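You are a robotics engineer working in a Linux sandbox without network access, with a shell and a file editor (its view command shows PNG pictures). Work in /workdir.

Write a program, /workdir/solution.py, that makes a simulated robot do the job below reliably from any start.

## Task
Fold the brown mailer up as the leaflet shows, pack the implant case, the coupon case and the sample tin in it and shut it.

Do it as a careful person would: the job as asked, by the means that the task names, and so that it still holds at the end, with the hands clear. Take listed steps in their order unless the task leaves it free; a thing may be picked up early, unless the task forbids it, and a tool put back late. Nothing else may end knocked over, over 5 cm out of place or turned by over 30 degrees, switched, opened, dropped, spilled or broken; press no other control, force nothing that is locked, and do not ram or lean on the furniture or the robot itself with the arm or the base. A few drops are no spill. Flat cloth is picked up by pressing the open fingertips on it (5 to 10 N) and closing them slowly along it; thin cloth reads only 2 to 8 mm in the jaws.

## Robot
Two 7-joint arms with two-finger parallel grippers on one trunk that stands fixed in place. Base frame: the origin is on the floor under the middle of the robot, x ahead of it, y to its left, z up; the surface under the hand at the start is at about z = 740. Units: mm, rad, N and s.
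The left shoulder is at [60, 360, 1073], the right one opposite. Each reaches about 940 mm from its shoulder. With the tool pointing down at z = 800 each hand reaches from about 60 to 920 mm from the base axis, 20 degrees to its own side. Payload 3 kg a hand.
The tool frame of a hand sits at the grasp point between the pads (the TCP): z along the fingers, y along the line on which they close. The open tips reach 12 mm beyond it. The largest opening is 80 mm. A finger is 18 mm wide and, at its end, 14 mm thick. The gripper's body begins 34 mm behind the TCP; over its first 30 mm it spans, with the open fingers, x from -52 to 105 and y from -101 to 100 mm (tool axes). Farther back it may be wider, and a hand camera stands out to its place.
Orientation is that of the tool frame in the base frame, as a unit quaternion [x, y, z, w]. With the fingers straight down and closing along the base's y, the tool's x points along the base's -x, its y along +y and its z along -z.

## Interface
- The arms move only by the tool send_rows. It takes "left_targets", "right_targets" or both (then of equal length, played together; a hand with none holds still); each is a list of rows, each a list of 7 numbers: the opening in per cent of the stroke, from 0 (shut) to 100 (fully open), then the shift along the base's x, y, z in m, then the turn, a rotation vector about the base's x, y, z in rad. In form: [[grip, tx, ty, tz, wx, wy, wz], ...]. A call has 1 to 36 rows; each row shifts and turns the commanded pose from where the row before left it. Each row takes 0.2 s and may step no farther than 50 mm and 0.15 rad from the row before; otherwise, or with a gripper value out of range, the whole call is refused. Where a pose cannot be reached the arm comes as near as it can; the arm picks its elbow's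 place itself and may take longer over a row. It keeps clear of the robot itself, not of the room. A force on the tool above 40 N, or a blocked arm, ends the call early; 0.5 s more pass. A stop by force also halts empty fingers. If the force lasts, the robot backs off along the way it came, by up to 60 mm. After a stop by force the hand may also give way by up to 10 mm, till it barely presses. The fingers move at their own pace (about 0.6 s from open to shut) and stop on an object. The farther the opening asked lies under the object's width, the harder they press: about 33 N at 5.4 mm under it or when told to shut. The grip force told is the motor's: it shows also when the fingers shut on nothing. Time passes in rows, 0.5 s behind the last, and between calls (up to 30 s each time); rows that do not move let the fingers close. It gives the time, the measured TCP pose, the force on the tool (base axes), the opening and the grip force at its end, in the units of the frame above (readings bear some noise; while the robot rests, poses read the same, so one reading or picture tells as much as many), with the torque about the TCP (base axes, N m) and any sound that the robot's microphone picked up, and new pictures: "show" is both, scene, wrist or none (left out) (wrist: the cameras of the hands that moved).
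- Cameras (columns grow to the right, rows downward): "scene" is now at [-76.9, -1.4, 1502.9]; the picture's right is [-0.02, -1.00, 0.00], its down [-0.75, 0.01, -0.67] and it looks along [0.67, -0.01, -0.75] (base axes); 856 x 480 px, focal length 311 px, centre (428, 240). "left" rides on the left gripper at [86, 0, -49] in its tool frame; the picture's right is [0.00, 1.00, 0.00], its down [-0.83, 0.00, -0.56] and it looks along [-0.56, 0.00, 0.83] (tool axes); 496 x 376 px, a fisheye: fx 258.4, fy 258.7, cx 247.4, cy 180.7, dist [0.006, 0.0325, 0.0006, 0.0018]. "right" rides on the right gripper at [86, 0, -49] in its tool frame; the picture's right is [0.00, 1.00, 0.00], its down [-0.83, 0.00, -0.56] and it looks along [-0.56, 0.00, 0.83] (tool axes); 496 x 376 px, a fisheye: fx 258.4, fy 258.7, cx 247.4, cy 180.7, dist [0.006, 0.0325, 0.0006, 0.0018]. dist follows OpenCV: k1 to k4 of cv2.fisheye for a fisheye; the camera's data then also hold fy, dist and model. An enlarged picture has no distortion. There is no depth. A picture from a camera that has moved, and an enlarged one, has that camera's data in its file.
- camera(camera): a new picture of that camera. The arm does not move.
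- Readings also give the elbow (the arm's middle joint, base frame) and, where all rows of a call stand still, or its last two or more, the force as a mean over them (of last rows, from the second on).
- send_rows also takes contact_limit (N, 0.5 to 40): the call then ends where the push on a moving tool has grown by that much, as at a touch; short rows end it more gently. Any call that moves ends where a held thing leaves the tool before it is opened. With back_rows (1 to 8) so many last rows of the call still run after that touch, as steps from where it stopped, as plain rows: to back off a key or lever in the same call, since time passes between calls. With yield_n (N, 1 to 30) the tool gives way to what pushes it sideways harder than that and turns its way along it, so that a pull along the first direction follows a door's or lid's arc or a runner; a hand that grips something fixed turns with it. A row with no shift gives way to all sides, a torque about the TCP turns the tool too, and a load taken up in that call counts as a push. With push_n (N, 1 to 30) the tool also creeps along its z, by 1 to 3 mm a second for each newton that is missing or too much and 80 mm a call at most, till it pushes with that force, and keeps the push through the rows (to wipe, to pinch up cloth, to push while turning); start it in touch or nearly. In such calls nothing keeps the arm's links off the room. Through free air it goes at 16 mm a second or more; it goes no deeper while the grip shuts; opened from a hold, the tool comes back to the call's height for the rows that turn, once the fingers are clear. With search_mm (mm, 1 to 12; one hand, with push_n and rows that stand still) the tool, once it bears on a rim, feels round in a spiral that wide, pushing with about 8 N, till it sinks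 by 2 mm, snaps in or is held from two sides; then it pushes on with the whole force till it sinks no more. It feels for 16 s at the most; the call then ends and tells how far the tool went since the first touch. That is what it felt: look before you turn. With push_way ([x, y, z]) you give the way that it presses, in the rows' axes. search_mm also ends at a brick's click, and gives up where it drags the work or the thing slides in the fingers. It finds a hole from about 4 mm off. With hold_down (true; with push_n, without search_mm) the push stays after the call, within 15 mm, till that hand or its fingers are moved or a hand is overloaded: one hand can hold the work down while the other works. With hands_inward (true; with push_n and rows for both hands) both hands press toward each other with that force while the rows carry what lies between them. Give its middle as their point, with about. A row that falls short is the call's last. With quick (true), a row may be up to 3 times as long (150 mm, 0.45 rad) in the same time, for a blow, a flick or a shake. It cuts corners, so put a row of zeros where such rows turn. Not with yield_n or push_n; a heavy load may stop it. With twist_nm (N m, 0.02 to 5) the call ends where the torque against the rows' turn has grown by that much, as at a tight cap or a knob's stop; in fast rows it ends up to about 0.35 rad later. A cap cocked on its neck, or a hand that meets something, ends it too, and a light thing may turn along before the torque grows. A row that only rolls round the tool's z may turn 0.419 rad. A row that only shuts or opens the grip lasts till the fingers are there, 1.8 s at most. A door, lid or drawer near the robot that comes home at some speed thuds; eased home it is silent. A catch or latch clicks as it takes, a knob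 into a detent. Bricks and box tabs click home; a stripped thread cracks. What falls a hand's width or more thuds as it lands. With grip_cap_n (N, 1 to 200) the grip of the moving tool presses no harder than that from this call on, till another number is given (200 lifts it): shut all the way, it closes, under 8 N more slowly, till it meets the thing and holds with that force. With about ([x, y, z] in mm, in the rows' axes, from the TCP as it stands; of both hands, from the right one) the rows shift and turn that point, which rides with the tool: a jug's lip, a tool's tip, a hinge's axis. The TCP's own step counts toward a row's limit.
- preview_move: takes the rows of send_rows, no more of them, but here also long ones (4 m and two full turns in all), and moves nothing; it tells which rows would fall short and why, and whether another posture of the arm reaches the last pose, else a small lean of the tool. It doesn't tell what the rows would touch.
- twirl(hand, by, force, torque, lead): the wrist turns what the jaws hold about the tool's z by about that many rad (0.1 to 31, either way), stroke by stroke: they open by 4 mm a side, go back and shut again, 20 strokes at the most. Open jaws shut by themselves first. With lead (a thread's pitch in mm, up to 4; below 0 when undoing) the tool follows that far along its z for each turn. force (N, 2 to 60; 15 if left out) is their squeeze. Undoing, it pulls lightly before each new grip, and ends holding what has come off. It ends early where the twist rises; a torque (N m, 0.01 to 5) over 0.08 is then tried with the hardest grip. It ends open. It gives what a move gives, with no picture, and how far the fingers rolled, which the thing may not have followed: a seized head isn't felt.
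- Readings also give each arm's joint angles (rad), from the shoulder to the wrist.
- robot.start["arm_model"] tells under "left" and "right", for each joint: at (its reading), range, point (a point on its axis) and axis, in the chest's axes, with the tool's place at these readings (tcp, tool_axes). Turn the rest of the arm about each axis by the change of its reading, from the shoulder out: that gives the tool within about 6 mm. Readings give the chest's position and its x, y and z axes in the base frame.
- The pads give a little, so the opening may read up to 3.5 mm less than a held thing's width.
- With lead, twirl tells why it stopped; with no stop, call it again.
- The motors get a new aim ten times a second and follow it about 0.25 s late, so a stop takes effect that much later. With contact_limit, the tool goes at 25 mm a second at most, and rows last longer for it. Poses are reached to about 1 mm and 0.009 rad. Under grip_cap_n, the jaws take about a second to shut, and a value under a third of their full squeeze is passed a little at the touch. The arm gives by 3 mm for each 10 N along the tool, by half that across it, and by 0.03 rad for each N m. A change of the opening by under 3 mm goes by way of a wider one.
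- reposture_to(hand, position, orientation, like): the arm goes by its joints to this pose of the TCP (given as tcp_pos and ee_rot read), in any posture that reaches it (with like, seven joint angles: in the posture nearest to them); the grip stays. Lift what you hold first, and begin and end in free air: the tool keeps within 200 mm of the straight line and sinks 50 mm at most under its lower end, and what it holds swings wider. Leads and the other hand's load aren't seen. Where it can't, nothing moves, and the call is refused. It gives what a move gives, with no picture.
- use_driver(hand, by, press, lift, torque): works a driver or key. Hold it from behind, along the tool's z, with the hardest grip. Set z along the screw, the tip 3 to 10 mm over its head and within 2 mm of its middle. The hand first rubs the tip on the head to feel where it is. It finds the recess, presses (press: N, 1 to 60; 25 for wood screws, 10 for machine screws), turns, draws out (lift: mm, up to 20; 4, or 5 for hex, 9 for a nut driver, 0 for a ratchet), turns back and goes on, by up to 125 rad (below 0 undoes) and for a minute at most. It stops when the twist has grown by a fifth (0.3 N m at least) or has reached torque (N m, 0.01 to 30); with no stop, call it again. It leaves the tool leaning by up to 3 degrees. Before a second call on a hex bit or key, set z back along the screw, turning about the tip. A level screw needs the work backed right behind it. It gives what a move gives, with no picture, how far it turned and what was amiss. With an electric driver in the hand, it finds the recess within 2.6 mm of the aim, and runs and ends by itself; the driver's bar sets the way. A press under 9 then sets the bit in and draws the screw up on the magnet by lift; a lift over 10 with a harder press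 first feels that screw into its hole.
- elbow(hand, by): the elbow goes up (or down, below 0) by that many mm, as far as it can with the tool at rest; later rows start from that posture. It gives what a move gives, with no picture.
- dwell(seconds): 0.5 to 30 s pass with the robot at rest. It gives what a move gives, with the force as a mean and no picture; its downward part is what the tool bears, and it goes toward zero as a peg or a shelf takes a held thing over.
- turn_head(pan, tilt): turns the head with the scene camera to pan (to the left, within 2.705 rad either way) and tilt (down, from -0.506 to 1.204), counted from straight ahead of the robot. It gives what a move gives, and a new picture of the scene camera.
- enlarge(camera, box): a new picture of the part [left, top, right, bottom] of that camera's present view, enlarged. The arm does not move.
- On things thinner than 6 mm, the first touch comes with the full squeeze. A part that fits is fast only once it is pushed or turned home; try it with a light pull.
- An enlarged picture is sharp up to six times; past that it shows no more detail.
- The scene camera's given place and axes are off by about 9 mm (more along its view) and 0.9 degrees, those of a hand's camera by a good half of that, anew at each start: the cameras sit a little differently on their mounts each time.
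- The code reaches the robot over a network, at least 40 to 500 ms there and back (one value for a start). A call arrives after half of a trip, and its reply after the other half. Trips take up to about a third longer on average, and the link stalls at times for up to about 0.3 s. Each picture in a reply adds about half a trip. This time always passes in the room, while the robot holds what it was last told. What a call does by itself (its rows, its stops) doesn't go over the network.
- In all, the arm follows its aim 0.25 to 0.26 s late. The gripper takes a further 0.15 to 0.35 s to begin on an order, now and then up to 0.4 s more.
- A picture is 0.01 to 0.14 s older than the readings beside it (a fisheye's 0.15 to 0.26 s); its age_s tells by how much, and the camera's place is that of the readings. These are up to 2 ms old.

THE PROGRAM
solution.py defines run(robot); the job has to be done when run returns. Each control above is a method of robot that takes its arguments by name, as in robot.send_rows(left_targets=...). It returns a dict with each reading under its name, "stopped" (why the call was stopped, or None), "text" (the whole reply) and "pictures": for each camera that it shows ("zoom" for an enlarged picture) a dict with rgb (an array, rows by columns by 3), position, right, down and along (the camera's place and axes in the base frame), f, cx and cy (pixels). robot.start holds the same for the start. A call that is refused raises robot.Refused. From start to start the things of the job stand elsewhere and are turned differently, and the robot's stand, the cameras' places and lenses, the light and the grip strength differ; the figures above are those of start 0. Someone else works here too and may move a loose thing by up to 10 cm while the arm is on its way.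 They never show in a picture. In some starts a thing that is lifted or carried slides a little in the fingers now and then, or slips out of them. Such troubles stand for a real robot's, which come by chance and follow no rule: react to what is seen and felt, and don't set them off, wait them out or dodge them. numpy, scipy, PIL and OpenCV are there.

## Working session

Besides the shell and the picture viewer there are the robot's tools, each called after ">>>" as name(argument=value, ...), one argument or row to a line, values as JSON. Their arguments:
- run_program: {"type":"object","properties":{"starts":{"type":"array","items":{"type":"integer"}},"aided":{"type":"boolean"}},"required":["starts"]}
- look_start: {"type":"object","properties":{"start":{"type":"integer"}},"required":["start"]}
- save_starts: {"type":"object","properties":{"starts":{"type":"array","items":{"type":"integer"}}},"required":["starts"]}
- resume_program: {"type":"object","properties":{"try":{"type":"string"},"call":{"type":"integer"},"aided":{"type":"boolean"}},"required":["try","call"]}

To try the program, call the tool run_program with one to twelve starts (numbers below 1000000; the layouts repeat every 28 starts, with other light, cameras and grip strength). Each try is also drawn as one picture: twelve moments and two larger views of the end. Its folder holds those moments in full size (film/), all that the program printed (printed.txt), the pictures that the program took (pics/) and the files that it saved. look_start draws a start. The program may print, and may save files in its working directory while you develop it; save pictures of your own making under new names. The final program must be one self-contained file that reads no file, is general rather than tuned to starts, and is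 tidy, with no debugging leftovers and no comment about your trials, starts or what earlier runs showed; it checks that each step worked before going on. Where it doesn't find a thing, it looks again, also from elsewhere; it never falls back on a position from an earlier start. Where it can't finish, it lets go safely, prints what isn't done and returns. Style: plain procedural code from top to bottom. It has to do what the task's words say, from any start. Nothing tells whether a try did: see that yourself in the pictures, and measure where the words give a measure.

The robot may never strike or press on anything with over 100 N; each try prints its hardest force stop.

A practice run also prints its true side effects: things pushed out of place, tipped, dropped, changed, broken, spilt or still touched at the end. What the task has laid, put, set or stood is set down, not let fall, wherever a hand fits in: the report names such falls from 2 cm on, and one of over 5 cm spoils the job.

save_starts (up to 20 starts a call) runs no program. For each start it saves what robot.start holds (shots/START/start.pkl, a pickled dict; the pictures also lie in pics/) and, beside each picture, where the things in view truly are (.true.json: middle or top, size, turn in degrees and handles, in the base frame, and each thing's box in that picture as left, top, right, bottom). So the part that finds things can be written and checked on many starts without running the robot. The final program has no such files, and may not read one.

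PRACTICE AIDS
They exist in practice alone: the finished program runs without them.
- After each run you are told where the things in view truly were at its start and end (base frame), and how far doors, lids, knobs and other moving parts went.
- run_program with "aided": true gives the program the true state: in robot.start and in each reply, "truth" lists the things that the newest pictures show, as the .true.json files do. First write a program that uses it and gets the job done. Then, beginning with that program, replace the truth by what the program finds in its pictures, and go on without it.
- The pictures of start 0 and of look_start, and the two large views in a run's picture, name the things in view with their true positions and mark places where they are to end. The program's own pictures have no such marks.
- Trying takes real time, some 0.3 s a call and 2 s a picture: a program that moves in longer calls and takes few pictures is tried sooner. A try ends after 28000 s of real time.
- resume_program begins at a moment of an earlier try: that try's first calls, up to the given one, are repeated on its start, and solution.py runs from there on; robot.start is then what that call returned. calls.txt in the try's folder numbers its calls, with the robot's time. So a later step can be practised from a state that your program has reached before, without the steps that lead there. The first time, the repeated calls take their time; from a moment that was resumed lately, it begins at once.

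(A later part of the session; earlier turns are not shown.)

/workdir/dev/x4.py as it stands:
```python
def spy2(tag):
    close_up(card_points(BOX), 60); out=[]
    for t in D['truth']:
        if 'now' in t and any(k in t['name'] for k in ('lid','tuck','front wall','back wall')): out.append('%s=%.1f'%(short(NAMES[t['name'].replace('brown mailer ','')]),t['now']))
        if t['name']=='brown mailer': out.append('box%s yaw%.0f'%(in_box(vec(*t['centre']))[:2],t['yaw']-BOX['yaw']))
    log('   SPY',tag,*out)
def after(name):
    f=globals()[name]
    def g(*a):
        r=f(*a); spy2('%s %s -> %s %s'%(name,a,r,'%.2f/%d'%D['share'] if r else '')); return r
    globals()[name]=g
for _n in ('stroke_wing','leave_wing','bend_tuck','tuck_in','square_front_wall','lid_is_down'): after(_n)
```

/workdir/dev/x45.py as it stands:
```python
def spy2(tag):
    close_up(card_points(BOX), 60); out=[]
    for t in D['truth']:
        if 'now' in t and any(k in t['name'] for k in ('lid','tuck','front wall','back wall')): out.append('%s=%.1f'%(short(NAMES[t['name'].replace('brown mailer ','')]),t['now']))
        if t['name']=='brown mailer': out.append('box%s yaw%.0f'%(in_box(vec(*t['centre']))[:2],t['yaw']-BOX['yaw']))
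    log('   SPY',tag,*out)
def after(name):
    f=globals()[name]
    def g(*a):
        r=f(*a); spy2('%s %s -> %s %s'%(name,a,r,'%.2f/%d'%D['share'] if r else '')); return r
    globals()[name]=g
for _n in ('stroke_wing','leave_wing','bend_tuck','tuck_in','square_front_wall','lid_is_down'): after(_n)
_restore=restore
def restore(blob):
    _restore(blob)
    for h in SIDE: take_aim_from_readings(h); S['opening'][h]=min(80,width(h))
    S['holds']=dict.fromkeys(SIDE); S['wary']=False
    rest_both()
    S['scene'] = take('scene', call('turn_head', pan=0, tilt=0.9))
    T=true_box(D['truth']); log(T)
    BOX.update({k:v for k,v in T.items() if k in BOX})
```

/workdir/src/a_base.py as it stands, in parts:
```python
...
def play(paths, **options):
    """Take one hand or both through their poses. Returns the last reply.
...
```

>>> resume_program(
  try="083_start13",
  call=359,
  aided=true,
)

```text
start 13: the program ran to its end; ended at 696 s after 56 calls; force stops 0; side effects: none; picture: runs/106_start13/film.png
truly, at the start (base frame, mm): brown mailer middle [507.0, 42.0, 741.0], turned -115.0 degrees; implant case middle [521.0, 401.0, 749.0], turned -108.0 degrees; brown mailer inside top [511.0, 40.0, 743.0], turned -115.0 degrees; coupon case middle [466.0, -266.0, 748.0], turned -75.0 degrees; sample tin middle [633.0, -331.0, 749.0], turned -96.0 degrees; brown mailer left wall top middle [577.0, 193.0, 741.0], turned to -0.0 degrees (shut 90.0, open 0.0); brown mailer left inner wall middle [592.0, 226.0, 741.0], turned to -0.0 degrees (shut 90.0, open 0.0); brown mailer left outer wall middle [561.0, 158.0, 741.0], turned to -0.0 degrees (shut 90.0, open 0.0); brown mailer left back ear middle [631.0, 109.0, 741.0], turned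 to 0.0 degrees (shut 90.0, open 0.0); brown mailer left front ear middle [478.0, 180.0, 741.0], turned to -0.0 degrees (shut 90.0, open 0.0); brown mailer left lid wing middle [706.0, 68.0, 741.0], turned to 0.0 degrees (shut 90.0, open 0.0); brown mailer right lid wing middle [616.0, -127.0, 741.0], turned to 0.0 degrees (shut 90.0, open 0.0); brown mailer back wall middle [585.0, 6.0, 741.0], turned to -0.0 degrees (shut 90.0, open 0.0); brown mailer front wall middle [429.0, 78.0, 741.0], turned to 0.0 degrees (shut 90.0, open 0.0); brown mailer lid middle [662.0, -30.0, 741.0], turned to -0.0 degrees (shut 90.0, open 0.0); brown mailer right back ear middle [536.0, -96.0, 741.0], turned to 0.0 degrees (shut 90.0, open 0.0)
truly, at the end (base frame, mm): brown mailer middle [499.0, 7.0, 741.0], turned -93.0 degrees; brown mailer left wall top middle [503.0, 97.0, 811.0], turned to 86.8 degrees (shut 90.0, open 0.0); brown mailer right wall top middle [495.0, -84.0, 811.0], turned to 84.9 degrees (shut 90.0, open 0.0); brown mailer left front ear middle [474.0, 98.0, 775.0], turned to 89.4 degrees (shut 90.0, open 0.0); brown mailer left outer wall middle [503.0, 100.0, 776.0], turned to 89.6 degrees (shut 90.0, open 0.0); brown mailer left lid wing middle [509.0, 89.0, 786.0], turned to 89.1 degrees (shut 90.0, open 0.0); brown mailer left inner wall middle [503.0, 93.0, 777.0], turned to 92.6 degrees (shut 90.0, open 0.0); brown mailer right outer wall middle [495.0, -87.0, 776.0], turned to 89.6 degrees (shut 90.0, open 0.0); brown mailer left back ear middle [534.0, 95.0, 776.0], turned to 89.4 degrees (shut 90.0, open 0.0); brown mailer right inner wall middle [495.0, -80.0, 777.0], turned to 94.4 degrees (shut 90.0, open 0.0); brown mailer right lid wing middle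 [502.0, -70.0, 787.0], turned to 103.2 degrees (shut 90.0, open 0.0); brown mailer lid middle [506.0, 6.0, 812.0], turned to 92.6 degrees (shut 90.0, open 0.0); brown mailer tuck flap middle [453.0, 9.0, 782.0], turned to 86.5 degrees (shut 90.0, open 0.0)
truly, parts that move: brown mailer left wall top turns from 90 (shut) to 0 (open) degrees: -0 at the start, -0 to 87.2 on the way, 86.8 at the end; brown mailer left inner wall turns from 90 (shut) to 0 (open) degrees: -0 at the start, -0 to 92.6 on the way, 92.6 at the end; brown mailer left outer wall turns from 90 (shut) to 0 (open) degrees: -0 at the start, -0 to 89.7 on the way, 89.6 at the end; brown mailer left back ear turns from 90 (shut) to 0 (open) degrees: 0 at the start, 0 to 89.4 on the way, 89.4 at the end; brown mailer left front ear turns from 90 (shut) to 0 (open) degrees: -0 at the start, -0 to 90.1 on the way, 89.4 at the end; brown mailer left lid wing turns from 90 (shut) to 0 (open) degrees: 0 at the start, -1.4 to 104.2 on the way, 89.1 at the end; brown mailer right lid wing turns from 90 (shut) to 0 (open) degrees: 0 at the start, 0 to 172 on the way, 103.2 at the end; brown mailer back wall turns from 90 (shut) to 0 (open) degrees: -0 at the start, -0 to 86.7 on the way, 85.9 at the end
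The mailer is folded, packed and shut.
```

```bash
cd /workdir; W=210 ./lg 106 21 | grep -e SPY -e tuck_in -e bend_t | tail -18
```

```text
 SPY stroke_wing ('left',) -> None box[0.2 -1. ] yaw-1 wR=172 wL=104.1 Lid=4.1 T=1.1
 SPY leave_wing ('left', 78) -> None box[-0.9 2. ] yaw-2 wR=172 Lid=32.6 T=1.1 B=85.2 wL=86.4
#369 bend_tuck:1605 |l [-6.5 37.5 219.1] F[0.4 -0.6 1.3] w45 |r [57.8 27.3 123.1] F[0.2 0.1 4.7] w5.2
#370 bend_tuck:1606 |l [-5.7 -4.4 144. ] F[-0.3 3.2 1.3] w45.6 |r [57.4 26.6 122.1] F[0.2 -2.5 0.8] w5.2
 SPY bend_tuck () -> None box[-0.9 1. ] yaw-2 T=87.5 wR=172 Lid=33.9 wL=86.6 B=84.9
#372 tuck_in:1613 |l [-5.6 -5.6 144.1] F[-0.3 -0.6 1.5] w45.1 |r [58.1 27.1 122.2] F[1.2 -0.9 -1.2] w55.9
 SPY leave_wing ('right', 58) -> None box[-0.9 2. ] yaw-2 T=85.3 Lid=34.9 wL=86.8 wR=103.4 F=85.9 B=84.9
#375 tuck_in:1615 |l [-5.5 -5.6 144.3] F[1.2 -2.2 1.5] w45.1 |r [88.4 -8.1 84.6] F[-0.7 -0.2 0.2] w47.8
#376 tuck_in:1616 |l [-5.5 -5.5 144.3] F[0.5 -0.7 1.5] w45.1 |r [88.8 -8.1 81. ] F[-0.1 0.1 0.9] w47.8
#377 tuck_in:1616 |l [-5.5 -5.6 144.3] F[0.3 -0.9 2.1] w45.1 |r [88.8 -8.1 80.9] F[0.5 0. 3. ] w47.8
#378 tuck_in:1616 |l [-5.5 -5.7 144.3] F[0.4 -0.8 1.7] w45.1 |r [88. -7.9 80.7] F[0.9 -0.7 9.4] w47.8
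#379 tuck_in:1618 |l [-5. -10.9 92.8] F[-1.8 -2.8 3.6] w45.6 |r [88.1 -7.8 80.8] F[0. -0.2 9.4] w47.8
#380 tuck_in:1620 |l [-4.3 -23.4 95.1] F[-0. 0.2 0.1] w45 |r [87.9 -7.8 80.8] F[-0.3 0.5 9.4] w47.8 > ['stopped in row 3 (left hand): the held thing left the tool; the commanded pose is now the measured one']
#381 tuck_in:1620 |l [-3.4 -34.7 78.6] F[-1. 1.4 2. ] w44.8 |r [88. -7.8 80.8] F[0.3 -1.2 10.3] w47.8
#382 tuck_in:1621 |l [-3.7 -34.9 75.3] F[-0.7 -0.1 3.5] w44.6 |r [88. -7.8 80.8] F[0.1 0.2 10. ] w47.8
 SPY tuck_in () -> None box[-0.9 2. ] yaw-2 Lid=92.7 wR=103.3 T=85.5 F=82.9 wL=89.1
 SPY square_front_wall () -> None box[-0.9 2. ] yaw-2 wR=103.3 F=89.4 T=86.5 Lid=92.6
 SPY lid_is_down () -> True 0.97/219 box[-0.2 -0.1] yaw-0 wL=89.1
```

```bash
cd /workdir
./mk hook extra=dev/x4.py
```

```text
(no output)
```

>>> run_program(
  starts=[28,29,30,31,32,33,34,36,37,38,39,40],
  aided=true,
)

```text
start 28: the program ran to its end; ended at 77 s after 32 calls; force stops 0; side effects: none; picture: runs/107_start28/film.png
truly, at the start (base frame, mm): brown mailer middle [606.0, -51.0, 741.0], turned -137.0 degrees; implant case middle [514.0, 335.0, 749.0], turned -148.0 degrees; brown mailer inside top [608.0, -54.0, 743.0], turned -137.0 degrees; coupon case middle [526.0, -368.0, 748.0], turned -28.0 degrees; sample tin middle [550.0, -275.0, 749.0], turned -90.0 degrees; brown mailer left front ear middle [631.0, 87.0, 741.0], turned to -0.0 degrees (shut 90.0, open 0.0); brown mailer right inner wall middle [457.0, -189.0, 741.0], turned to -0.0 degrees (shut 90.0, open 0.0); brown mailer right wall top middle [484.0, -164.0, 741.0], turned to -0.0 degrees (shut 90.0, open 0.0); brown mailer right back ear middle [580.0, -190.0, 741.0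], turned to 0.0 degrees (shut 90.0, open 0.0); brown mailer left inner wall middle [754.0, 86.0, 741.0], turned to -0.0 degrees (shut 90.0, open 0.0); brown mailer left wall top middle [727.0, 61.0, 741.0], turned to -0.0 degrees (shut 90.0, open 0.0); brown mailer right outer wall middle [512.0, -138.0, 741.0], turned to -0.0 degrees (shut 90.0, open 0.0); brown mailer left outer wall middle [699.0, 36.0, 741.0], turned to -0.0 degrees (shut 90.0, open 0.0); brown mailer right lid wing middle [642.0, -249.0, 741.0], turned to 0.0 degrees (shut 90.0, open 0.0); brown mailer front wall middle [547.0, 11.0, 741.0], turned to 0.0 degrees (shut 90.0, open 0.0); brown mailer right front ear middle [465.0, -66.0, 741.0], turned to -0.0 degrees (shut 90.0, open 0.0)
truly, at the end (base frame, mm): brown mailer middle [606.0, -51.0, 741.0], turned -137.0 degrees; implant case middle [514.0, 335.0, 749.0], turned -148.0 degrees; brown mailer inside top [608.0, -54.0, 743.0], turned -137.0 degrees; coupon case middle [526.0, -368.0, 748.0], turned -28.0 degrees; sample tin middle [550.0, -275.0, 749.0], turned -90.0 degrees; brown mailer right inner wall middle [457.0, -189.0, 741.0], turned to -0.0 degrees (shut 90.0, open 0.0); brown mailer right wall top middle [484.0, -164.0, 741.0], turned to -0.0 degrees (shut 90.0, open 0.0); brown mailer right back ear middle [580.0, -190.0, 741.0], turned to 0.0 degrees (shut 90.0, open 0.0); brown mailer right lid wing middle [642.0, -249.0, 741.0], turned to 0.0 degrees (shut 90.0, open 0.0); brown mailer right outer wall middle [512.0, -138.0, 741.0], turned to -0.0 degrees (shut 90.0, open 0.0); brown mailer right front ear middle [465.0, -66.0, 741.0], turned to -0.0 degrees (shut 90.0, open 0.0); brown mailer lid middle [721.0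, -177.0, 741.0], turned to -0.0 degrees (shut 90.0, open 0.0)
truly, parts that move: brown mailer left front ear turns from 90 (shut) to 0 (open) degrees: -0 at the start, -0 to -0 on the way, -0 at the end; brown mailer right inner wall turns from 90 (shut) to 0 (open) degrees: -0 at the start, -0 to -0 on the way, -0 at the end; brown mailer right wall top turns from 90 (shut) to 0 (open) degrees: -0 at the start, -0 to -0 on the way, -0 at the end; brown mailer right back ear turns from 90 (shut) to 0 (open) degrees: 0 at the start, 0 to 0 on the way, 0 at the end; brown mailer left inner wall turns from 90 (shut) to 0 (open) degrees: -0 at the start, -0 to -0 on the way, -0 at the end; brown mailer left wall top turns from 90 (shut) to 0 (open) degrees: -0 at the start, -0 to -0 on the way, -0 at the end; brown mailer right outer wall turns from 90 (shut) to 0 (open) degrees: -0 at the start, -0 to -0 on the way, -0 at the end; brown mailer left outer wall turns from 90 (shut) to 0 (open) degrees: -0 at the start, -0 to -0 on the way, -0 at the end
Trying to find the blank and the things: the views do not agree.
Trying to find the blank and the things: the views do not agree.
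Trying to find the blank and the things: the views do not agree.
Not done: I could not find the blank and the things (the views do not agree), nor do the steps after it.

start 29: the program ran to its end; ended at 1102 s after 472 calls; force stops 0; side effects: none; picture: runs/107_start29/film.png
truly, at the start (base frame, mm): brown mailer middle [415.0, 44.0, 741.0], turned -87.0 degrees; implant case middle [334.0, 316.0, 749.0], turned 72.0 degrees; brown mailer inside top [419.0, 45.0, 743.0], turned -87.0 degrees; coupon case middle [433.0, -270.0, 748.0], turned 51.0 degrees; sample tin middle [537.0, -147.0, 749.0], turned -161.0 degrees; brown mailer left lid wing middle [579.0, 160.0, 741.0], turned to 0.0 degrees (shut 90.0, open 0.0); brown mailer right inner wall middle [425.0, -158.0, 741.0], turned to -0.0 degrees (shut 90.0, open 0.0); brown mailer left back ear middle [494.0, 161.0, 741.0], turned to 0.0 degrees (shut 90.0, open 0.0); brown mailer right wall top middle [424.0, -121.0, 741.0], turned to -0.0 degrees (shut 90.0, open 0.0); brown mailer right outer wall middle [422.0, -83.0, 741.0], turned to -0.0 degrees (shut 90.0, open 0.0); brown mailer right back ear middle [505.0, -64.0, 741.0], turned to 0.0 degrees (shut 90.0, open 0.0); brown mailer lid middle [585.0, 53.0, 741.0], turned to -0.0 degrees (shut 90.0, open 0.0); brown mailer left wall top middle [407.0, 210.0, 741.0], turned to -0.0 degrees (shut 90.0, open 0.0); brown mailer left outer wall middle [409.0, 172.0, 741.0], turned to -0.0 degrees (shut 90.0, open 0.0); brown mailer left inner wall middle [405.0, 247.0, 741.0], turned to -0.0 degrees (shut 90.0, open 0.0); brown mailer tuck flap middle [666.0, 57.0, 741.0], turned to -0.0 degrees (shut 90.0, open 0.0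)
truly, at the end (base frame, mm): brown mailer middle [503.0, 8.0, 741.0], turned -91.0 degrees; brown mailer left wall top middle [504.0, 99.0, 810.0], turned to 93.6 degrees (shut 90.0, open 0.0); brown mailer right wall top middle [502.0, -82.0, 810.0], turned to 94.2 degrees (shut 90.0, open 0.0); brown mailer left outer wall middle [504.0, 102.0, 776.0], turned to 89.6 degrees (shut 90.0, open 0.0); brown mailer left lid wing middle [509.0, 91.0, 785.0], turned to 89.1 degrees (shut 90.0, open 0.0); brown mailer left inner wall middle [504.0, 95.0, 776.0], turned to 85.8 degrees (shut 90.0, open 0.0); brown mailer right outer wall middle [502.0, -85.0, 776.0], turned to 89.6 degrees (shut 90.0, open 0.0); brown mailer right inner wall middle [502.0, -78.0, 776.0], turned to 85.1 degrees (shut 90.0, open 0.0); brown mailer right lid wing middle [507.0, -68.0, 786.0], turned to 103.2 degrees (shut 90.0, open 0.0); brown mailer lid middle [507.0, 8.0, 811.0], turned to 92.1 degrees (shut 90.0, open 0.0); brown mailer tuck flap middle [456.0, 9.0, 780.0], turned to 87.4 degrees (shut 90.0, open 0.0)
truly, parts that move: brown mailer left lid wing turns from 90 (shut) to 0 (open) degrees: 0 at the start, -1.6 to 105.6 on the way, 89.1 at the end; brown mailer right inner wall turns from 90 (shut) to 0 (open) degrees: -0 at the start, -0 to 111 on the way, 85.1 at the end; brown mailer left back ear turns from 90 (shut) to 0 (open) degrees: 0 at the start, -2 to 139.5 on the way, 89.4 at the end; brown mailer right wall top turns from 90 (shut) to 0 (open) degrees: -0 at the start, -0.5 to 98.8 on the way, 94.2 at the end; brown mailer right outer wall turns from 90 (shut) to 0 (open) degrees: -0 at the start, -2.3 to 90.4 on the way, 89.6 at the end; brown mailer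 right back ear turns from 90 (shut) to 0 (open) degrees: 0 at the start, -2.6 to 141.7 on the way, 89.4 at the end; brown mailer lid turns from 90 (shut) to 0 (open) degrees: -0 at the start, -102.8 to 92.1 on the way, 92.1 at the end; brown mailer left wall top turns from 90 (shut) to 0 (open) degrees: -0 at the start, -0.5 to 98.9 on the way, 93.6 at the end
The mailer is folded, packed and shut.

start 30: the program ran to its end; ended at 1167 s after 520 calls; force stops 0; side effects: none; picture: runs/107_start30/film.png
truly, at the start (base frame, mm): brown mailer middle [434.0, -125.0, 741.0], turned -68.0 degrees; implant case middle [415.0, 258.0, 749.0], turned 120.0 degrees; brown mailer inside top [437.0, -124.0, 743.0], turned -68.0 degrees; coupon case middle [505.0, -458.0, 748.0], turned -38.0 degrees; sample tin middle [626.0, -309.0, 749.0], turned 70.0 degrees; brown mailer left lid wing middle [552.0, 37.0, 741.0], turned to 0.0 degrees (shut 90.0, open 0.0); brown mailer left back ear middle [471.0, 11.0, 741.0], turned to 0.0 degrees (shut 90.0, open 0.0); brown mailer lid middle [592.0, -62.0, 741.0], turned to -0.0 degrees (shut 90.0, open 0.0); brown mailer tuck flap middle [667.0, -33.0, 741.0], turned to -0.0 degrees (shut 90.0, open 0.0); brown mailer back wall middle [514.0, -93.0, 741.0], turned to -0.0 degrees (shut 90.0, open 0.0); brown mailer left outer wall middle [387.0, -6.0, 741.0], turned to -0.0 degrees (shut 90.0, open 0.0); brown mailer left wall top middle [373.0, 29.0, 741.0], turned to -0.0 degrees (shut 90.0, open 0.0); brown mailer left inner wall middle [359.0, 64.0, 741.0], turned to -0.0 degrees (shut 90.0, open 0.0); brown mailer right lid wing middle [631.0, -163.0, 741.0], turned to 0.0 degrees (shut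 90.0, open 0.0); brown mailer right inner wall middle [508.0, -314.0, 741.0], turned to -0.0 degrees (shut 90.0, open 0.0); brown mailer right back ear middle [554.0, -199.0, 741.0], turned to 0.0 degrees (shut 90.0, open 0.0)
truly, at the end (base frame, mm): brown mailer middle [515.0, 14.0, 741.0], turned -102.0 degrees; implant case middle [411.0, 375.0, 749.0], turned -180.0 degrees; brown mailer inside top [519.0, 13.0, 743.0], turned -102.0 degrees; coupon case middle [505.0, -458.0, 748.0], turned -38.0 degrees; sample tin middle [709.0, -329.0, 749.0], turned 70.0 degrees; brown mailer right inner wall middle [477.0, -165.0, 805.0], turned to 0.6 degrees (shut 90.0, open 0.0); brown mailer right wall top middle [483.0, -136.0, 783.0], turned to 0.6 degrees (shut 90.0, open 0.0); brown mailer right lid wing middle [582.0, -111.0, 837.0], turned to -0.4 degrees (shut 90.0, open 0.0); brown mailer left wall top middle [534.0, 102.0, 811.0], turned to 89.2 degrees (shut 90.0, open 0.0); brown mailer left front ear middle [504.0, 108.0, 776.0], turned to 89.6 degrees (shut 90.0, open 0.0); brown mailer right outer wall middle [490.0, -105.0, 761.0], turned to 35.1 degrees (shut 90.0, open 0.0); brown mailer left outer wall middle [535.0, 105.0, 776.0], turned to 89.6 degrees (shut 90.0, open 0.0); brown mailer left inner wall middle [533.0, 98.0, 777.0], turned to 90.2 degrees (shut 90.0, open 0.0); brown mailer left lid wing middle [628.0, 99.0, 838.0], turned to 0.1 degrees (shut 90.0, open 0.0); brown mailer right back ear middle [524.0, -82.0, 774.0], turned to 85.4 degrees (shut 90.0, open 0.0); brown mailer left back ear middle [562.0, 96.0, 774.0], turned to 89.5 degrees (shut 90.0, open 0.0)
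truly, parts that move: brown mailer left lid wing turns from 90 (shut) to 0 (open) degrees: 0 at the start, -1.2 to 0.2 on the way, 0.1 at the end; brown mailer left back ear turns from 90 (shut) to 0 (open) degrees: 0 at the start, -4.2 to 142.9 on the way, 89.5 at the end; brown mailer lid turns from 90 (shut) to 0 (open) degrees: -0 at the start, -103 to 11.4 on the way, -57.5 at the end; brown mailer tuck flap turns from 90 (shut) to 0 (open) degrees: -0 at the start, -0 to 3.9 on the way, 0.5 at the end; brown mailer back wall turns from 90 (shut) to 0 (open) degrees: -0 at the start, -2.7 to 138.7 on the way, 90.8 at the end; brown mailer left outer wall turns from 90 (shut) to 0 (open) degrees: -0 at the start, -1.7 to 90.4 on the way, 89.6 at the end; brown mailer left wall top turns from 90 (shut) to 0 (open) degrees: -0 at the start, -0.5 to 98.5 on the way, 89.2 at the end; brown mailer left inner wall turns from 90 (shut) to 0 (open) degrees: -0 at the start, -0.1 to 110.1 on the way, 90.2 at the end
Trying to lock the left wall: the left wall is not locked.
Trying to lock the left wall: the left wall is not locked.
Trying to lock the left wall: the left wall is not locked.
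Not done: I could not lock the left wall (the left wall is not locked), nor do the steps after it.

start 31: the program ran to its end; ended at 861 s after 419 calls; force stops 0; side effects: none; picture: runs/107_start31/film.png
truly, at the start (base frame, mm): brown mailer middle [482.0, 165.0, 741.0], turned -117.0 degrees; implant case middle [550.0, 508.0, 749.0], turned 137.0 degrees; brown mailer inside top [486.0, 163.0, 743.0], turned -117.0 degrees; coupon case middle [488.0, -122.0, 748.0], turned 92.0 degrees; sample tin middle [522.0, -339.0, 749.0], turned 122.0 degrees; brown mailer left inner wall middle [574.0, 346.0, 741.0], turned to -0.0 degrees (shut 90.0, open 0.0); brown mailer left wall top middle [557.0, 313.0, 741.0], turned to -0.0 degrees (shut 90.0, open 0.0); brown mailer left outer wall middle [540.0, 279.0, 741.0], turned to -0.0 degrees (shut 90.0, open 0.0); brown mailer left front ear middle [458.0, 304.0, 741.0], turned to -0.0 degrees (shut 90.0, open 0.0); brown mailer right lid wing middle [585.0, -8.0, 741.0], turned to 0.0 degrees (shut 90.0, open 0.0); brown mailer left back ear middle [609.0, 227.0, 741.0], turned to 0.0 degrees (shut 90.0, open 0.0); brown mailer right back ear middle [507.0, 26.0, 741.0], turned to 0.0 degrees (shut 90.0, open 0.0); brown mailer right inner wall middle [390.0, -16.0, 741.0], turned to -0.0 degrees (shut 90.0, open 0.0); brown mailer right wall top middle [407.0, 17.0, 741.0], turned to -0.0 degrees (shut 90.0, open 0.0); brown mailer front wall middle [406.0, 204.0, 741.0], turned to 0.0 degrees (shut 90.0, open 0.0); brown mailer right outer wall middle [424.0, 51.0, 741.0], turned to -0.0 degrees (shut 90.0, open 0.0)
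truly, at the end (base frame, mm): brown mailer middle [498.0, 5.0, 741.0], turned -92.0 degrees; brown mailer left wall top middle [501.0, 95.0, 810.0], turned to 93.7 degrees (shut 90.0, open 0.0); brown mailer right wall top middle [495.0, -86.0, 810.0], turned to 94.0 degrees (shut 90.0, open 0.0); brown mailer left outer wall middle [501.0, 98.0, 776.0], turned to 89.6 degrees (shut 90.0, open 0.0); brown mailer left inner wall middle [501.0, 91.0, 776.0], turned to 85.7 degrees (shut 90.0, open 0.0); brown mailer left lid wing middle [507.0, 87.0, 784.0], turned to 89.1 degrees (shut 90.0, open 0.0); brown mailer right outer wall middle [495.0, -89.0, 776.0], turned to 89.6 degrees (shut 90.0, open 0.0); brown mailer right inner wall middle [496.0, -82.0, 776.0], turned to 85.4 degrees (shut 90.0, open 0.0); brown mailer right lid wing middle [502.0, -72.0, 785.0], turned to 103.2 degrees (shut 90.0, open 0.0); brown mailer lid middle [503.0, 4.0, 809.0], turned to 93.8 degrees (shut 90.0, open 0.0)
truly, parts that move: brown mailer left inner wall turns from 90 (shut) to 0 (open) degrees: -0 at the start, -0 to 109.8 on the way, 85.7 at the end; brown mailer left wall top turns from 90 (shut) to 0 (open) degrees: -0 at the start, -0.5 to 98 on the way, 93.7 at the end; brown mailer left outer wall turns from 90 (shut) to 0 (open) degrees: -0 at the start, -1.9 to 90.4 on the way, 89.6 at the end; brown mailer left front ear turns from 90 (shut) to 0 (open) degrees: -0 at the start, -29.2 to 172 on the way, 89.5 at the end; brown mailer right lid wing turns from 90 (shut) to 0 (open) degrees: 0 at the start, -0.1 to 172 on the way, 103.2 at the end; brown mailer left back ear turns from 90 (shut) to 0 (open) degrees: 0 at the start, -2.3 to 141.8 on the way, 89.4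 at the end; brown mailer right back ear turns from 90 (shut) to 0 (open) degrees: 0 at the start, -3.1 to 141.1 on the way, 89.4 at the end; brown mailer right inner wall turns from 90 (shut) to 0 (open) degrees: -0 at the start, -0.1 to 109.6 on the way, 85.4 at the end
The mailer is folded, packed and shut.

start 32: the program ran to its end; ended at 895 s after 441 calls; force stops 1, the hardest at 40 N; side effects: none; picture: runs/107_start32/film.png
truly, at the start (base frame, mm): brown mailer middle [414.0, 40.0, 741.0], turned -64.0 degrees; implant case middle [417.0, 318.0, 749.0], turned -158.0 degrees; brown mailer inside top [418.0, 41.0, 743.0], turned -64.0 degrees; coupon case middle [356.0, -284.0, 748.0], turned 89.0 degrees; sample tin middle [401.0, -400.0, 749.0], turned -127.0 degrees; brown mailer tuck flap middle [640.0, 149.0, 741.0], turned to -0.0 degrees (shut 90.0, open 0.0); brown mailer left lid wing middle [520.0, 210.0, 741.0], turned to 0.0 degrees (shut 90.0, open 0.0); brown mailer lid middle [568.0, 114.0, 741.0], turned to -0.0 degrees (shut 90.0, open 0.0); brown mailer left back ear middle [441.0, 178.0, 741.0], turned to 0.0 degrees (shut 90.0, open 0.0); brown mailer right inner wall middle [502.0, -143.0, 741.0], turned to -0.0 degrees (shut 90.0, open 0.0); brown mailer back wall middle [492.0, 77.0, 741.0], turned to -0.0 degrees (shut 90.0, open 0.0); brown mailer right lid wing middle [614.0, 17.0, 741.0], turned to 0.0 degrees (shut 90.0, open 0.0); brown mailer right wall top middle [486.0, -110.0, 741.0], turned to -0.0 degrees (shut 90.0, open 0.0); leaflet middle [827.0, 6.0, 873.0], turned -96.0 degrees; brown mailer right outer wall middle [470.0, -76.0, 741.0], turned to -0.0 degrees (shut 90.0, open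 0.0); brown mailer right front ear middle [387.0, -98.0, 741.0], turned to -0.0 degrees (shut 90.0, open 0.0)
truly, at the end (base frame, mm): brown mailer middle [498.0, 9.0, 741.0], turned -93.0 degrees; brown mailer left wall top middle [503.0, 99.0, 810.0], turned to 93.6 degrees (shut 90.0, open 0.0); brown mailer right wall top middle [494.0, -81.0, 810.0], turned to 94.6 degrees (shut 90.0, open 0.0); brown mailer left outer wall middle [503.0, 102.0, 776.0], turned to 89.6 degrees (shut 90.0, open 0.0); brown mailer left lid wing middle [507.0, 91.0, 786.0], turned to 89.1 degrees (shut 90.0, open 0.0); brown mailer left inner wall middle [503.0, 95.0, 776.0], turned to 85.8 degrees (shut 90.0, open 0.0); brown mailer right outer wall middle [493.0, -85.0, 776.0], turned to 89.6 degrees (shut 90.0, open 0.0); brown mailer right front ear middle [465.0, -80.0, 774.0], turned to 89.5 degrees (shut 90.0, open 0.0); brown mailer right inner wall middle [494.0, -77.0, 776.0], turned to 84.8 degrees (shut 90.0, open 0.0); brown mailer right lid wing middle [499.0, -68.0, 787.0], turned to 103.2 degrees (shut 90.0, open 0.0); brown mailer lid middle [503.0, 9.0, 811.0], turned to 91.4 degrees (shut 90.0, open 0.0); brown mailer tuck flap middle [451.0, 11.0, 781.0], turned to 88.0 degrees (shut 90.0, open 0.0); brown mailer front wall middle [447.0, 11.0, 776.0], turned to 90.2 degrees (shut 90.0, open 0.0)
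truly, parts that move: brown mailer tuck flap turns from 90 (shut) to 0 (open) degrees: -0 at the start, -0 to 107 on the way, 88 at the end; brown mailer left lid wing turns from 90 (shut) to 0 (open) degrees: 0 at the start, -1.1 to 104.1 on the way, 89.1 at the end; brown mailer lid turns from 90 (shut) to 0 (open) degrees: -0 at the start, -102.8 to 91.4 on the way, 91.4 at the end; brown mailer left back ear turns from 90 (shut) to 0 (open) degrees: 0 at the start, -3.4 to 141.5 on the way, 89.4 at the end; brown mailer right inner wall turns from 90 (shut) to 0 (open) degrees: -0 at the start, -0 to 109 on the way, 84.8 at the end; brown mailer back wall turns from 90 (shut) to 0 (open) degrees: -0 at the start, -1.8 to 138.6 on the way, 87.7 at the end; brown mailer right lid wing turns from 90 (shut) to 0 (open) degrees: 0 at the start, -0.2 to 172 on the way, 103.2 at the end; brown mailer right wall top turns from 90 (shut) to 0 (open) degrees: -0 at the start, -0.5 to 99.1 on the way, 94.6 at the end
The mailer is folded, packed and shut.

start 33: the program ran to its end; ended at 999 s after 450 calls; force stops 1, the hardest at 40 N; side effects: none; picture: runs/107_start33/film.png
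truly, at the start (base frame, mm): brown mailer middle [518.0, 5.0, 741.0], turned -32.0 degrees; implant case middle [438.0, 275.0, 749.0], turned -57.0 degrees; brown mailer inside top [520.0, 8.0, 743.0], turned -32.0 degrees; coupon case middle [392.0, -221.0, 748.0], turned -169.0 degrees; sample tin middle [552.0, -245.0, 749.0], turned -133.0 degrees; brown mailer left lid wing middle [518.0, 205.0, 741.0], turned to 0.0 degrees (shut 90.0, open 0.0); brown mailer left back ear middle [468.0, 136.0, 741.0], turned to 0.0 degrees (shut 90.0, open 0.0); brown mailer lid middle [609.0, 149.0, 741.0], turned to -0.0 degrees (shut 90.0, open 0.0); brown mailer back wall middle [564.0, 77.0, 741.0], turned to -0.0 degrees (shut 90.0, open 0.0); brown mailer left outer wall middle [410.0, 73.0, 741.0], turned to -0.0 degrees (shut 90.0, open 0.0); brown mailer tuck flap middle [652.0, 217.0, 741.0], turned to -0.0 degrees (shut 90.0, open 0.0); brown mailer left wall top middle [378.0, 93.0, 741.0], turned to -0.0 degrees (shut 90.0, open 0.0); brown mailer left inner wall middle [346.0, 113.0, 741.0], turned to -0.0 degrees (shut 90.0, open 0.0); brown mailer right front ear middle [568.0, -127.0, 741.0], turned to -0.0 degrees (shut 90.0, open 0.0); brown mailer right lid wing middle [699.0, 91.0, 741.0], turned to 0.0 degrees (shut 90.0, open 0.0); brown mailer left front ear middle [378.0, -7.0, 741.0], turned to -0.0 degrees (shut 90.0, open 0.0)
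truly, at the end (base frame, mm): brown mailer middle [505.0, 8.0, 741.0], turned -92.0 degrees; brown mailer left wall top middle [508.0, 98.0, 810.0], turned to 93.9 degrees (shut 90.0, open 0.0); brown mailer right wall top middle [501.0, -82.0, 810.0], turned to 94.5 degrees (shut 90.0, open 0.0); brown mailer left front ear middle [479.0, 99.0, 775.0], turned to 89.4 degrees (shut 90.0, open 0.0); brown mailer left outer wall middle [509.0, 101.0, 776.0], turned to 89.6 degrees (shut 90.0, open 0.0); brown mailer left lid wing middle [513.0, 90.0, 787.0], turned to 89.0 degrees (shut 90.0, open 0.0); brown mailer left inner wall middle [508.0, 94.0, 776.0], turned to 85.5 degrees (shut 90.0, open 0.0); brown mailer right outer wall middle [501.0, -86.0, 776.0], turned to 89.6 degrees (shut 90.0, open 0.0); brown mailer right front ear middle [472.0, -81.0, 775.0], turned to 89.4 degrees (shut 90.0, open 0.0); brown mailer right inner wall middle [501.0, -79.0, 776.0], turned to 84.9 degrees (shut 90.0, open 0.0); brown mailer right lid wing middle [507.0, -69.0, 787.0], turned to 103.2 degrees (shut 90.0, open 0.0); brown mailer lid middle [510.0, 8.0, 812.0], turned to 91.3 degrees (shut 90.0, open 0.0); brown mailer tuck flap middle [458.0, 10.0, 783.0], turned to 87.8 degrees (shut 90.0, open 0.0)
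truly, parts that move: brown mailer left lid wing turns from 90 (shut) to 0 (open) degrees: 0 at the start, -2 to 102.4 on the way, 89 at the end; brown mailer left back ear turns from 90 (shut) to 0 (open) degrees: 0 at the start, -2.9 to 141.7 on the way, 89.4 at the end; brown mailer lid turns from 90 (shut) to 0 (open) degrees: -0 at the start, -102.1 to 91.4 on the way, 91.3 at the end; brown mailer back wall turns from 90 (shut) to 0 (open) degrees: -0 at the start, -2.2 to 138.1 on the way, 86.8 at the end; brown mailer left outer wall turns from 90 (shut) to 0 (open) degrees: -0 at the start, -2 to 90.3 on the way, 89.6 at the end; brown mailer tuck flap turns from 90 (shut) to 0 (open) degrees: -0 at the start, -0 to 102.6 on the way, 87.8 at the end; brown mailer left wall top turns from 90 (shut) to 0 (open) degrees: -0 at the start, -0.5 to 99 on the way, 93.9 at the end; brown mailer left inner wall turns from 90 (shut) to 0 (open) degrees: -0 at the start, -0 to 110.8 on the way, 85.5 at the end
The mailer is folded, packed and shut.

start 34: the program ran to its end; ended at 945 s after 448 calls; force stops 0; side effects: none; picture: runs/107_start34/film.png
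truly, at the start (base frame, mm): brown mailer middle [517.0, 119.0, 741.0], turned -36.0 degrees; implant case middle [422.0, 420.0, 749.0], turned 44.0 degrees; brown mailer inside top [520.0, 122.0, 743.0], turned -36.0 degrees; coupon case middle [374.0, -243.0, 748.0], turned -114.0 degrees; sample tin middle [455.0, -145.0, 749.0], turned 100.0 degrees; leaflet middle [845.0, 25.0, 873.0], turned -98.0 degrees; brown mailer right inner wall middle [680.0, -1.0, 741.0], turned to -0.0 degrees (shut 90.0, open 0.0); brown mailer right wall top middle [651.0, 20.0, 741.0], turned to -0.0 degrees (shut 90.0, open 0.0); brown mailer right front ear middle [558.0, -16.0, 741.0], turned to -0.0 degrees (shut 90.0, open 0.0); brown mailer left back ear middle [477.0, 254.0, 741.0], turned to 0.0 degrees (shut 90.0, open 0.0); brown mailer right outer wall middle [620.0, 43.0, 741.0], turned to -0.0 degrees (shut 90.0, open 0.0); brown mailer left lid wing middle [532.0, 319.0, 741.0], turned to 0.0 degrees (shut 90.0, open 0.0); brown mailer left outer wall middle [414.0, 195.0, 741.0], turned to -0.0 degrees (shut 90.0, open 0.0); brown mailer left wall top middle [384.0, 217.0, 741.0], turned to -0.0 degrees (shut 90.0, open 0.0); brown mailer back wall middle [568.0, 188.0, 741.0], turned to -0.0 degrees (shut 90.0, open 0.0); brown mailer left inner wall middle [354.0, 239.0, 741.0], turned to -0.0 degrees (shut 90.0, open 0.0)
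truly, at the end (base frame, mm): brown mailer middle [528.0, 9.0, 741.0], turned -96.0 degrees; implant case middle [533.0, 32.0, 752.0], turned -4.0 degrees; brown mailer inside top [532.0, 8.0, 743.0], turned -96.0 degrees; coupon case middle [527.0, -21.0, 751.0], turned 174.0 degrees; sample tin middle [530.0, 26.0, 770.0], turned 94.0 degrees; brown mailer left lid wing middle [537.0, 91.0, 825.0], turned to 88.3 degrees (shut 90.0, open 0.0); brown mailer left wall top middle [537.0, 99.0, 810.0], turned to 93.3 degrees (shut 90.0, open 0.0); brown mailer left front ear middle [507.0, 101.0, 776.0], turned to 89.4 degrees (shut 90.0, open 0.0); brown mailer right wall top middle [519.0, -81.0, 810.0], turned to 93.6 degrees (shut 90.0, open 0.0); brown mailer right lid wing middle [522.0, -67.0, 825.0], turned to 103.1 degrees (shut 90.0, open 0.0); brown mailer left outer wall middle [537.0, 102.0, 776.0], turned to 89.6 degrees (shut 90.0, open 0.0); brown mailer left inner wall middle [537.0, 95.0, 776.0], turned to 86.1 degrees (shut 90.0, open 0.0); brown mailer right front ear middle [489.0, -78.0, 776.0], turned to 89.4 degrees (shut 90.0, open 0.0); brown mailer right outer wall middle [519.0, -84.0, 776.0], turned to 89.6 degrees (shut 90.0, open 0.0); brown mailer right inner wall middle [520.0, -77.0, 776.0], turned to 85.8 degrees (shut 90.0, open 0.0); brown mailer tuck flap middle [478.0, 14.0, 875.0], turned to 44.8 degrees (shut 90.0, open 0.0)
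truly, parts that move: brown mailer right inner wall turns from 90 (shut) to 0 (open) degrees: -0 at the start, -0 to 110.4 on the way, 85.8 at the end; brown mailer right wall top turns from 90 (shut) to 0 (open) degrees: -0 at the start, -0.4 to 98.8 on the way, 93.6 at the end; brown mailer right front ear turns from 90 (shut) to 0 (open) degrees: -0 at the start, -31 to 172 on the way, 89.4 at the end; brown mailer left back ear turns from 90 (shut) to 0 (open) degrees: 0 at the start, -3.6 to 142.2 on the way, 89.4 at the end; brown mailer right outer wall turns from 90 (shut) to 0 (open) degrees: -0 at the start, -2.6 to 90.3 on the way, 89.6 at the end; brown mailer left lid wing turns from 90 (shut) to 0 (open) degrees: 0 at the start, -1.8 to 107.4 on the way, 88.3 at the end; brown mailer left outer wall turns from 90 (shut) to 0 (open) degrees: -0 at the start, -2.3 to 90.3 on the way, 89.6 at the end; brown mailer left wall top turns from 90 (shut) to 0 (open) degrees: -0 at the start, -0.5 to 98.8 on the way, 93.3 at the end
Trying to shut the lid: the lid has sprung up.
Trying to shut the lid: the wings are in the way of a new hold on the lid.
Trying to shut the lid: the wings are in the way of a new hold on the lid.
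Not done: I could not shut the lid (the wings are in the way of a new hold on the lid), nor do the steps after it.

start 36: the program ran to its end; ended at 928 s after 451 calls; force stops 0; side effects: none; picture: runs/107_start36/film.png
truly, at the start (base frame, mm): brown mailer middle [459.0, -10.0, 741.0], turned -156.0 degrees; implant case middle [421.0, 263.0, 749.0], turned 39.0 degrees; brown mailer inside top [461.0, -14.0, 743.0], turned -156.0 degrees; coupon case middle [446.0, -279.0, 748.0], turned -149.0 degrees; sample tin middle [590.0, -348.0, 749.0], turned -152.0 degrees; brown mailer left inner wall middle [645.0, 72.0, 741.0], turned to -0.0 degrees (shut 90.0, open 0.0); brown mailer left wall top middle [611.0, 57.0, 741.0], turned to -0.0 degrees (shut 90.0, open 0.0); brown mailer left front ear middle [528.0, 113.0, 741.0], turned to -0.0 degrees (shut 90.0, open 0.0); brown mailer left outer wall middle [576.0, 42.0, 741.0], turned to -0.0 degrees (shut 90.0, open 0.0); brown mailer left back ear middle [597.0, -42.0, 741.0], turned to 0.0 degrees (shut 90.0, open 0.0); brown mailer tuck flap middle [561.0, -240.0, 741.0], turned to -0.0 degrees (shut 90.0, open 0.0); brown mailer right lid wing middle [430.0, -209.0, 741.0], turned to 0.0 degrees (shut 90.0, open 0.0); brown mailer lid middle [529.0, -166.0, 741.0], turned to -0.0 degrees (shut 90.0, open 0.0); leaflet middle [906.0, -31.0, 873.0], turned -103.0 degrees; brown mailer front wall middle [425.0, 68.0, 741.0], turned to 0.0 degrees (shut 90.0, open 0.0); brown mailer right back ear middle [391.0, -133.0, 741.0], turned to 0.0 degrees (shut 90.0, open 0.0)
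truly, at the end (base frame, mm): brown mailer middle [501.0, 11.0, 741.0], turned -94.0 degrees; brown mailer left wall top middle [507.0, 101.0, 810.0], turned to 93.5 degrees (shut 90.0, open 0.0); brown mailer right wall top middle [495.0, -79.0, 810.0], turned to 94.0 degrees (shut 90.0, open 0.0); brown mailer left outer wall middle [507.0, 104.0, 776.0], turned to 89.6 degrees (shut 90.0, open 0.0); brown mailer left lid wing middle [512.0, 93.0, 786.0], turned to 89.1 degrees (shut 90.0, open 0.0); brown mailer left inner wall middle [507.0, 97.0, 776.0], turned to 85.9 degrees (shut 90.0, open 0.0); brown mailer right outer wall middle [494.0, -82.0, 776.0], turned to 89.6 degrees (shut 90.0, open 0.0); brown mailer right front ear middle [466.0, -77.0, 775.0], turned to 89.4 degrees (shut 90.0, open 0.0); brown mailer right inner wall middle [495.0, -75.0, 776.0], turned to 85.4 degrees (shut 90.0, open 0.0); brown mailer right lid wing middle [502.0, -65.0, 787.0], turned to 103.2 degrees (shut 90.0, open 0.0); brown mailer lid middle [507.0, 11.0, 811.0], turned to 92.4 degrees (shut 90.0, open 0.0); brown mailer tuck flap middle [455.0, 14.0, 781.0], turned to 86.8 degrees (shut 90.0, open 0.0); brown mailer front wall middle [449.0, 14.0, 776.0], turned to 89.7 degrees (shut 90.0, open 0.0)
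truly, parts that move: brown mailer left inner wall turns from 90 (shut) to 0 (open) degrees: -0 at the start, -0 to 111.2 on the way, 85.9 at the end; brown mailer left wall top turns from 90 (shut) to 0 (open) degrees: -0 at the start, -0.5 to 98.1 on the way, 93.5 at the end; brown mailer left front ear turns from 90 (shut) to 0 (open) degrees: -0 at the start, -27.4 to 172 on the way, 89.5 at the end; brown mailer left outer wall turns from 90 (shut) to 0 (open) degrees: -0 at the start, -1.4 to 90.4 on the way, 89.6 at the end; brown mailer left back ear turns from 90 (shut) to 0 (open) degrees: 0 at the start, -2.4 to 141.4 on the way, 89.4 at the end; brown mailer tuck flap turns from 90 (shut) to 0 (open) degrees: -0 at the start, -0 to 107.5 on the way, 86.8 at the end; brown mailer right lid wing turns from 90 (shut) to 0 (open) degrees: 0 at the start, -0.1 to 172 on the way, 103.2 at the end; brown mailer lid turns from 90 (shut) to 0 (open) degrees: -0 at the start, -103.9 to 92.5 on the way, 92.4 at the end
The mailer is folded, packed and shut.

start 37: the program ran to its end; ended at 914 s after 438 calls; force stops 0; side effects: none; picture: runs/107_start37/film.png
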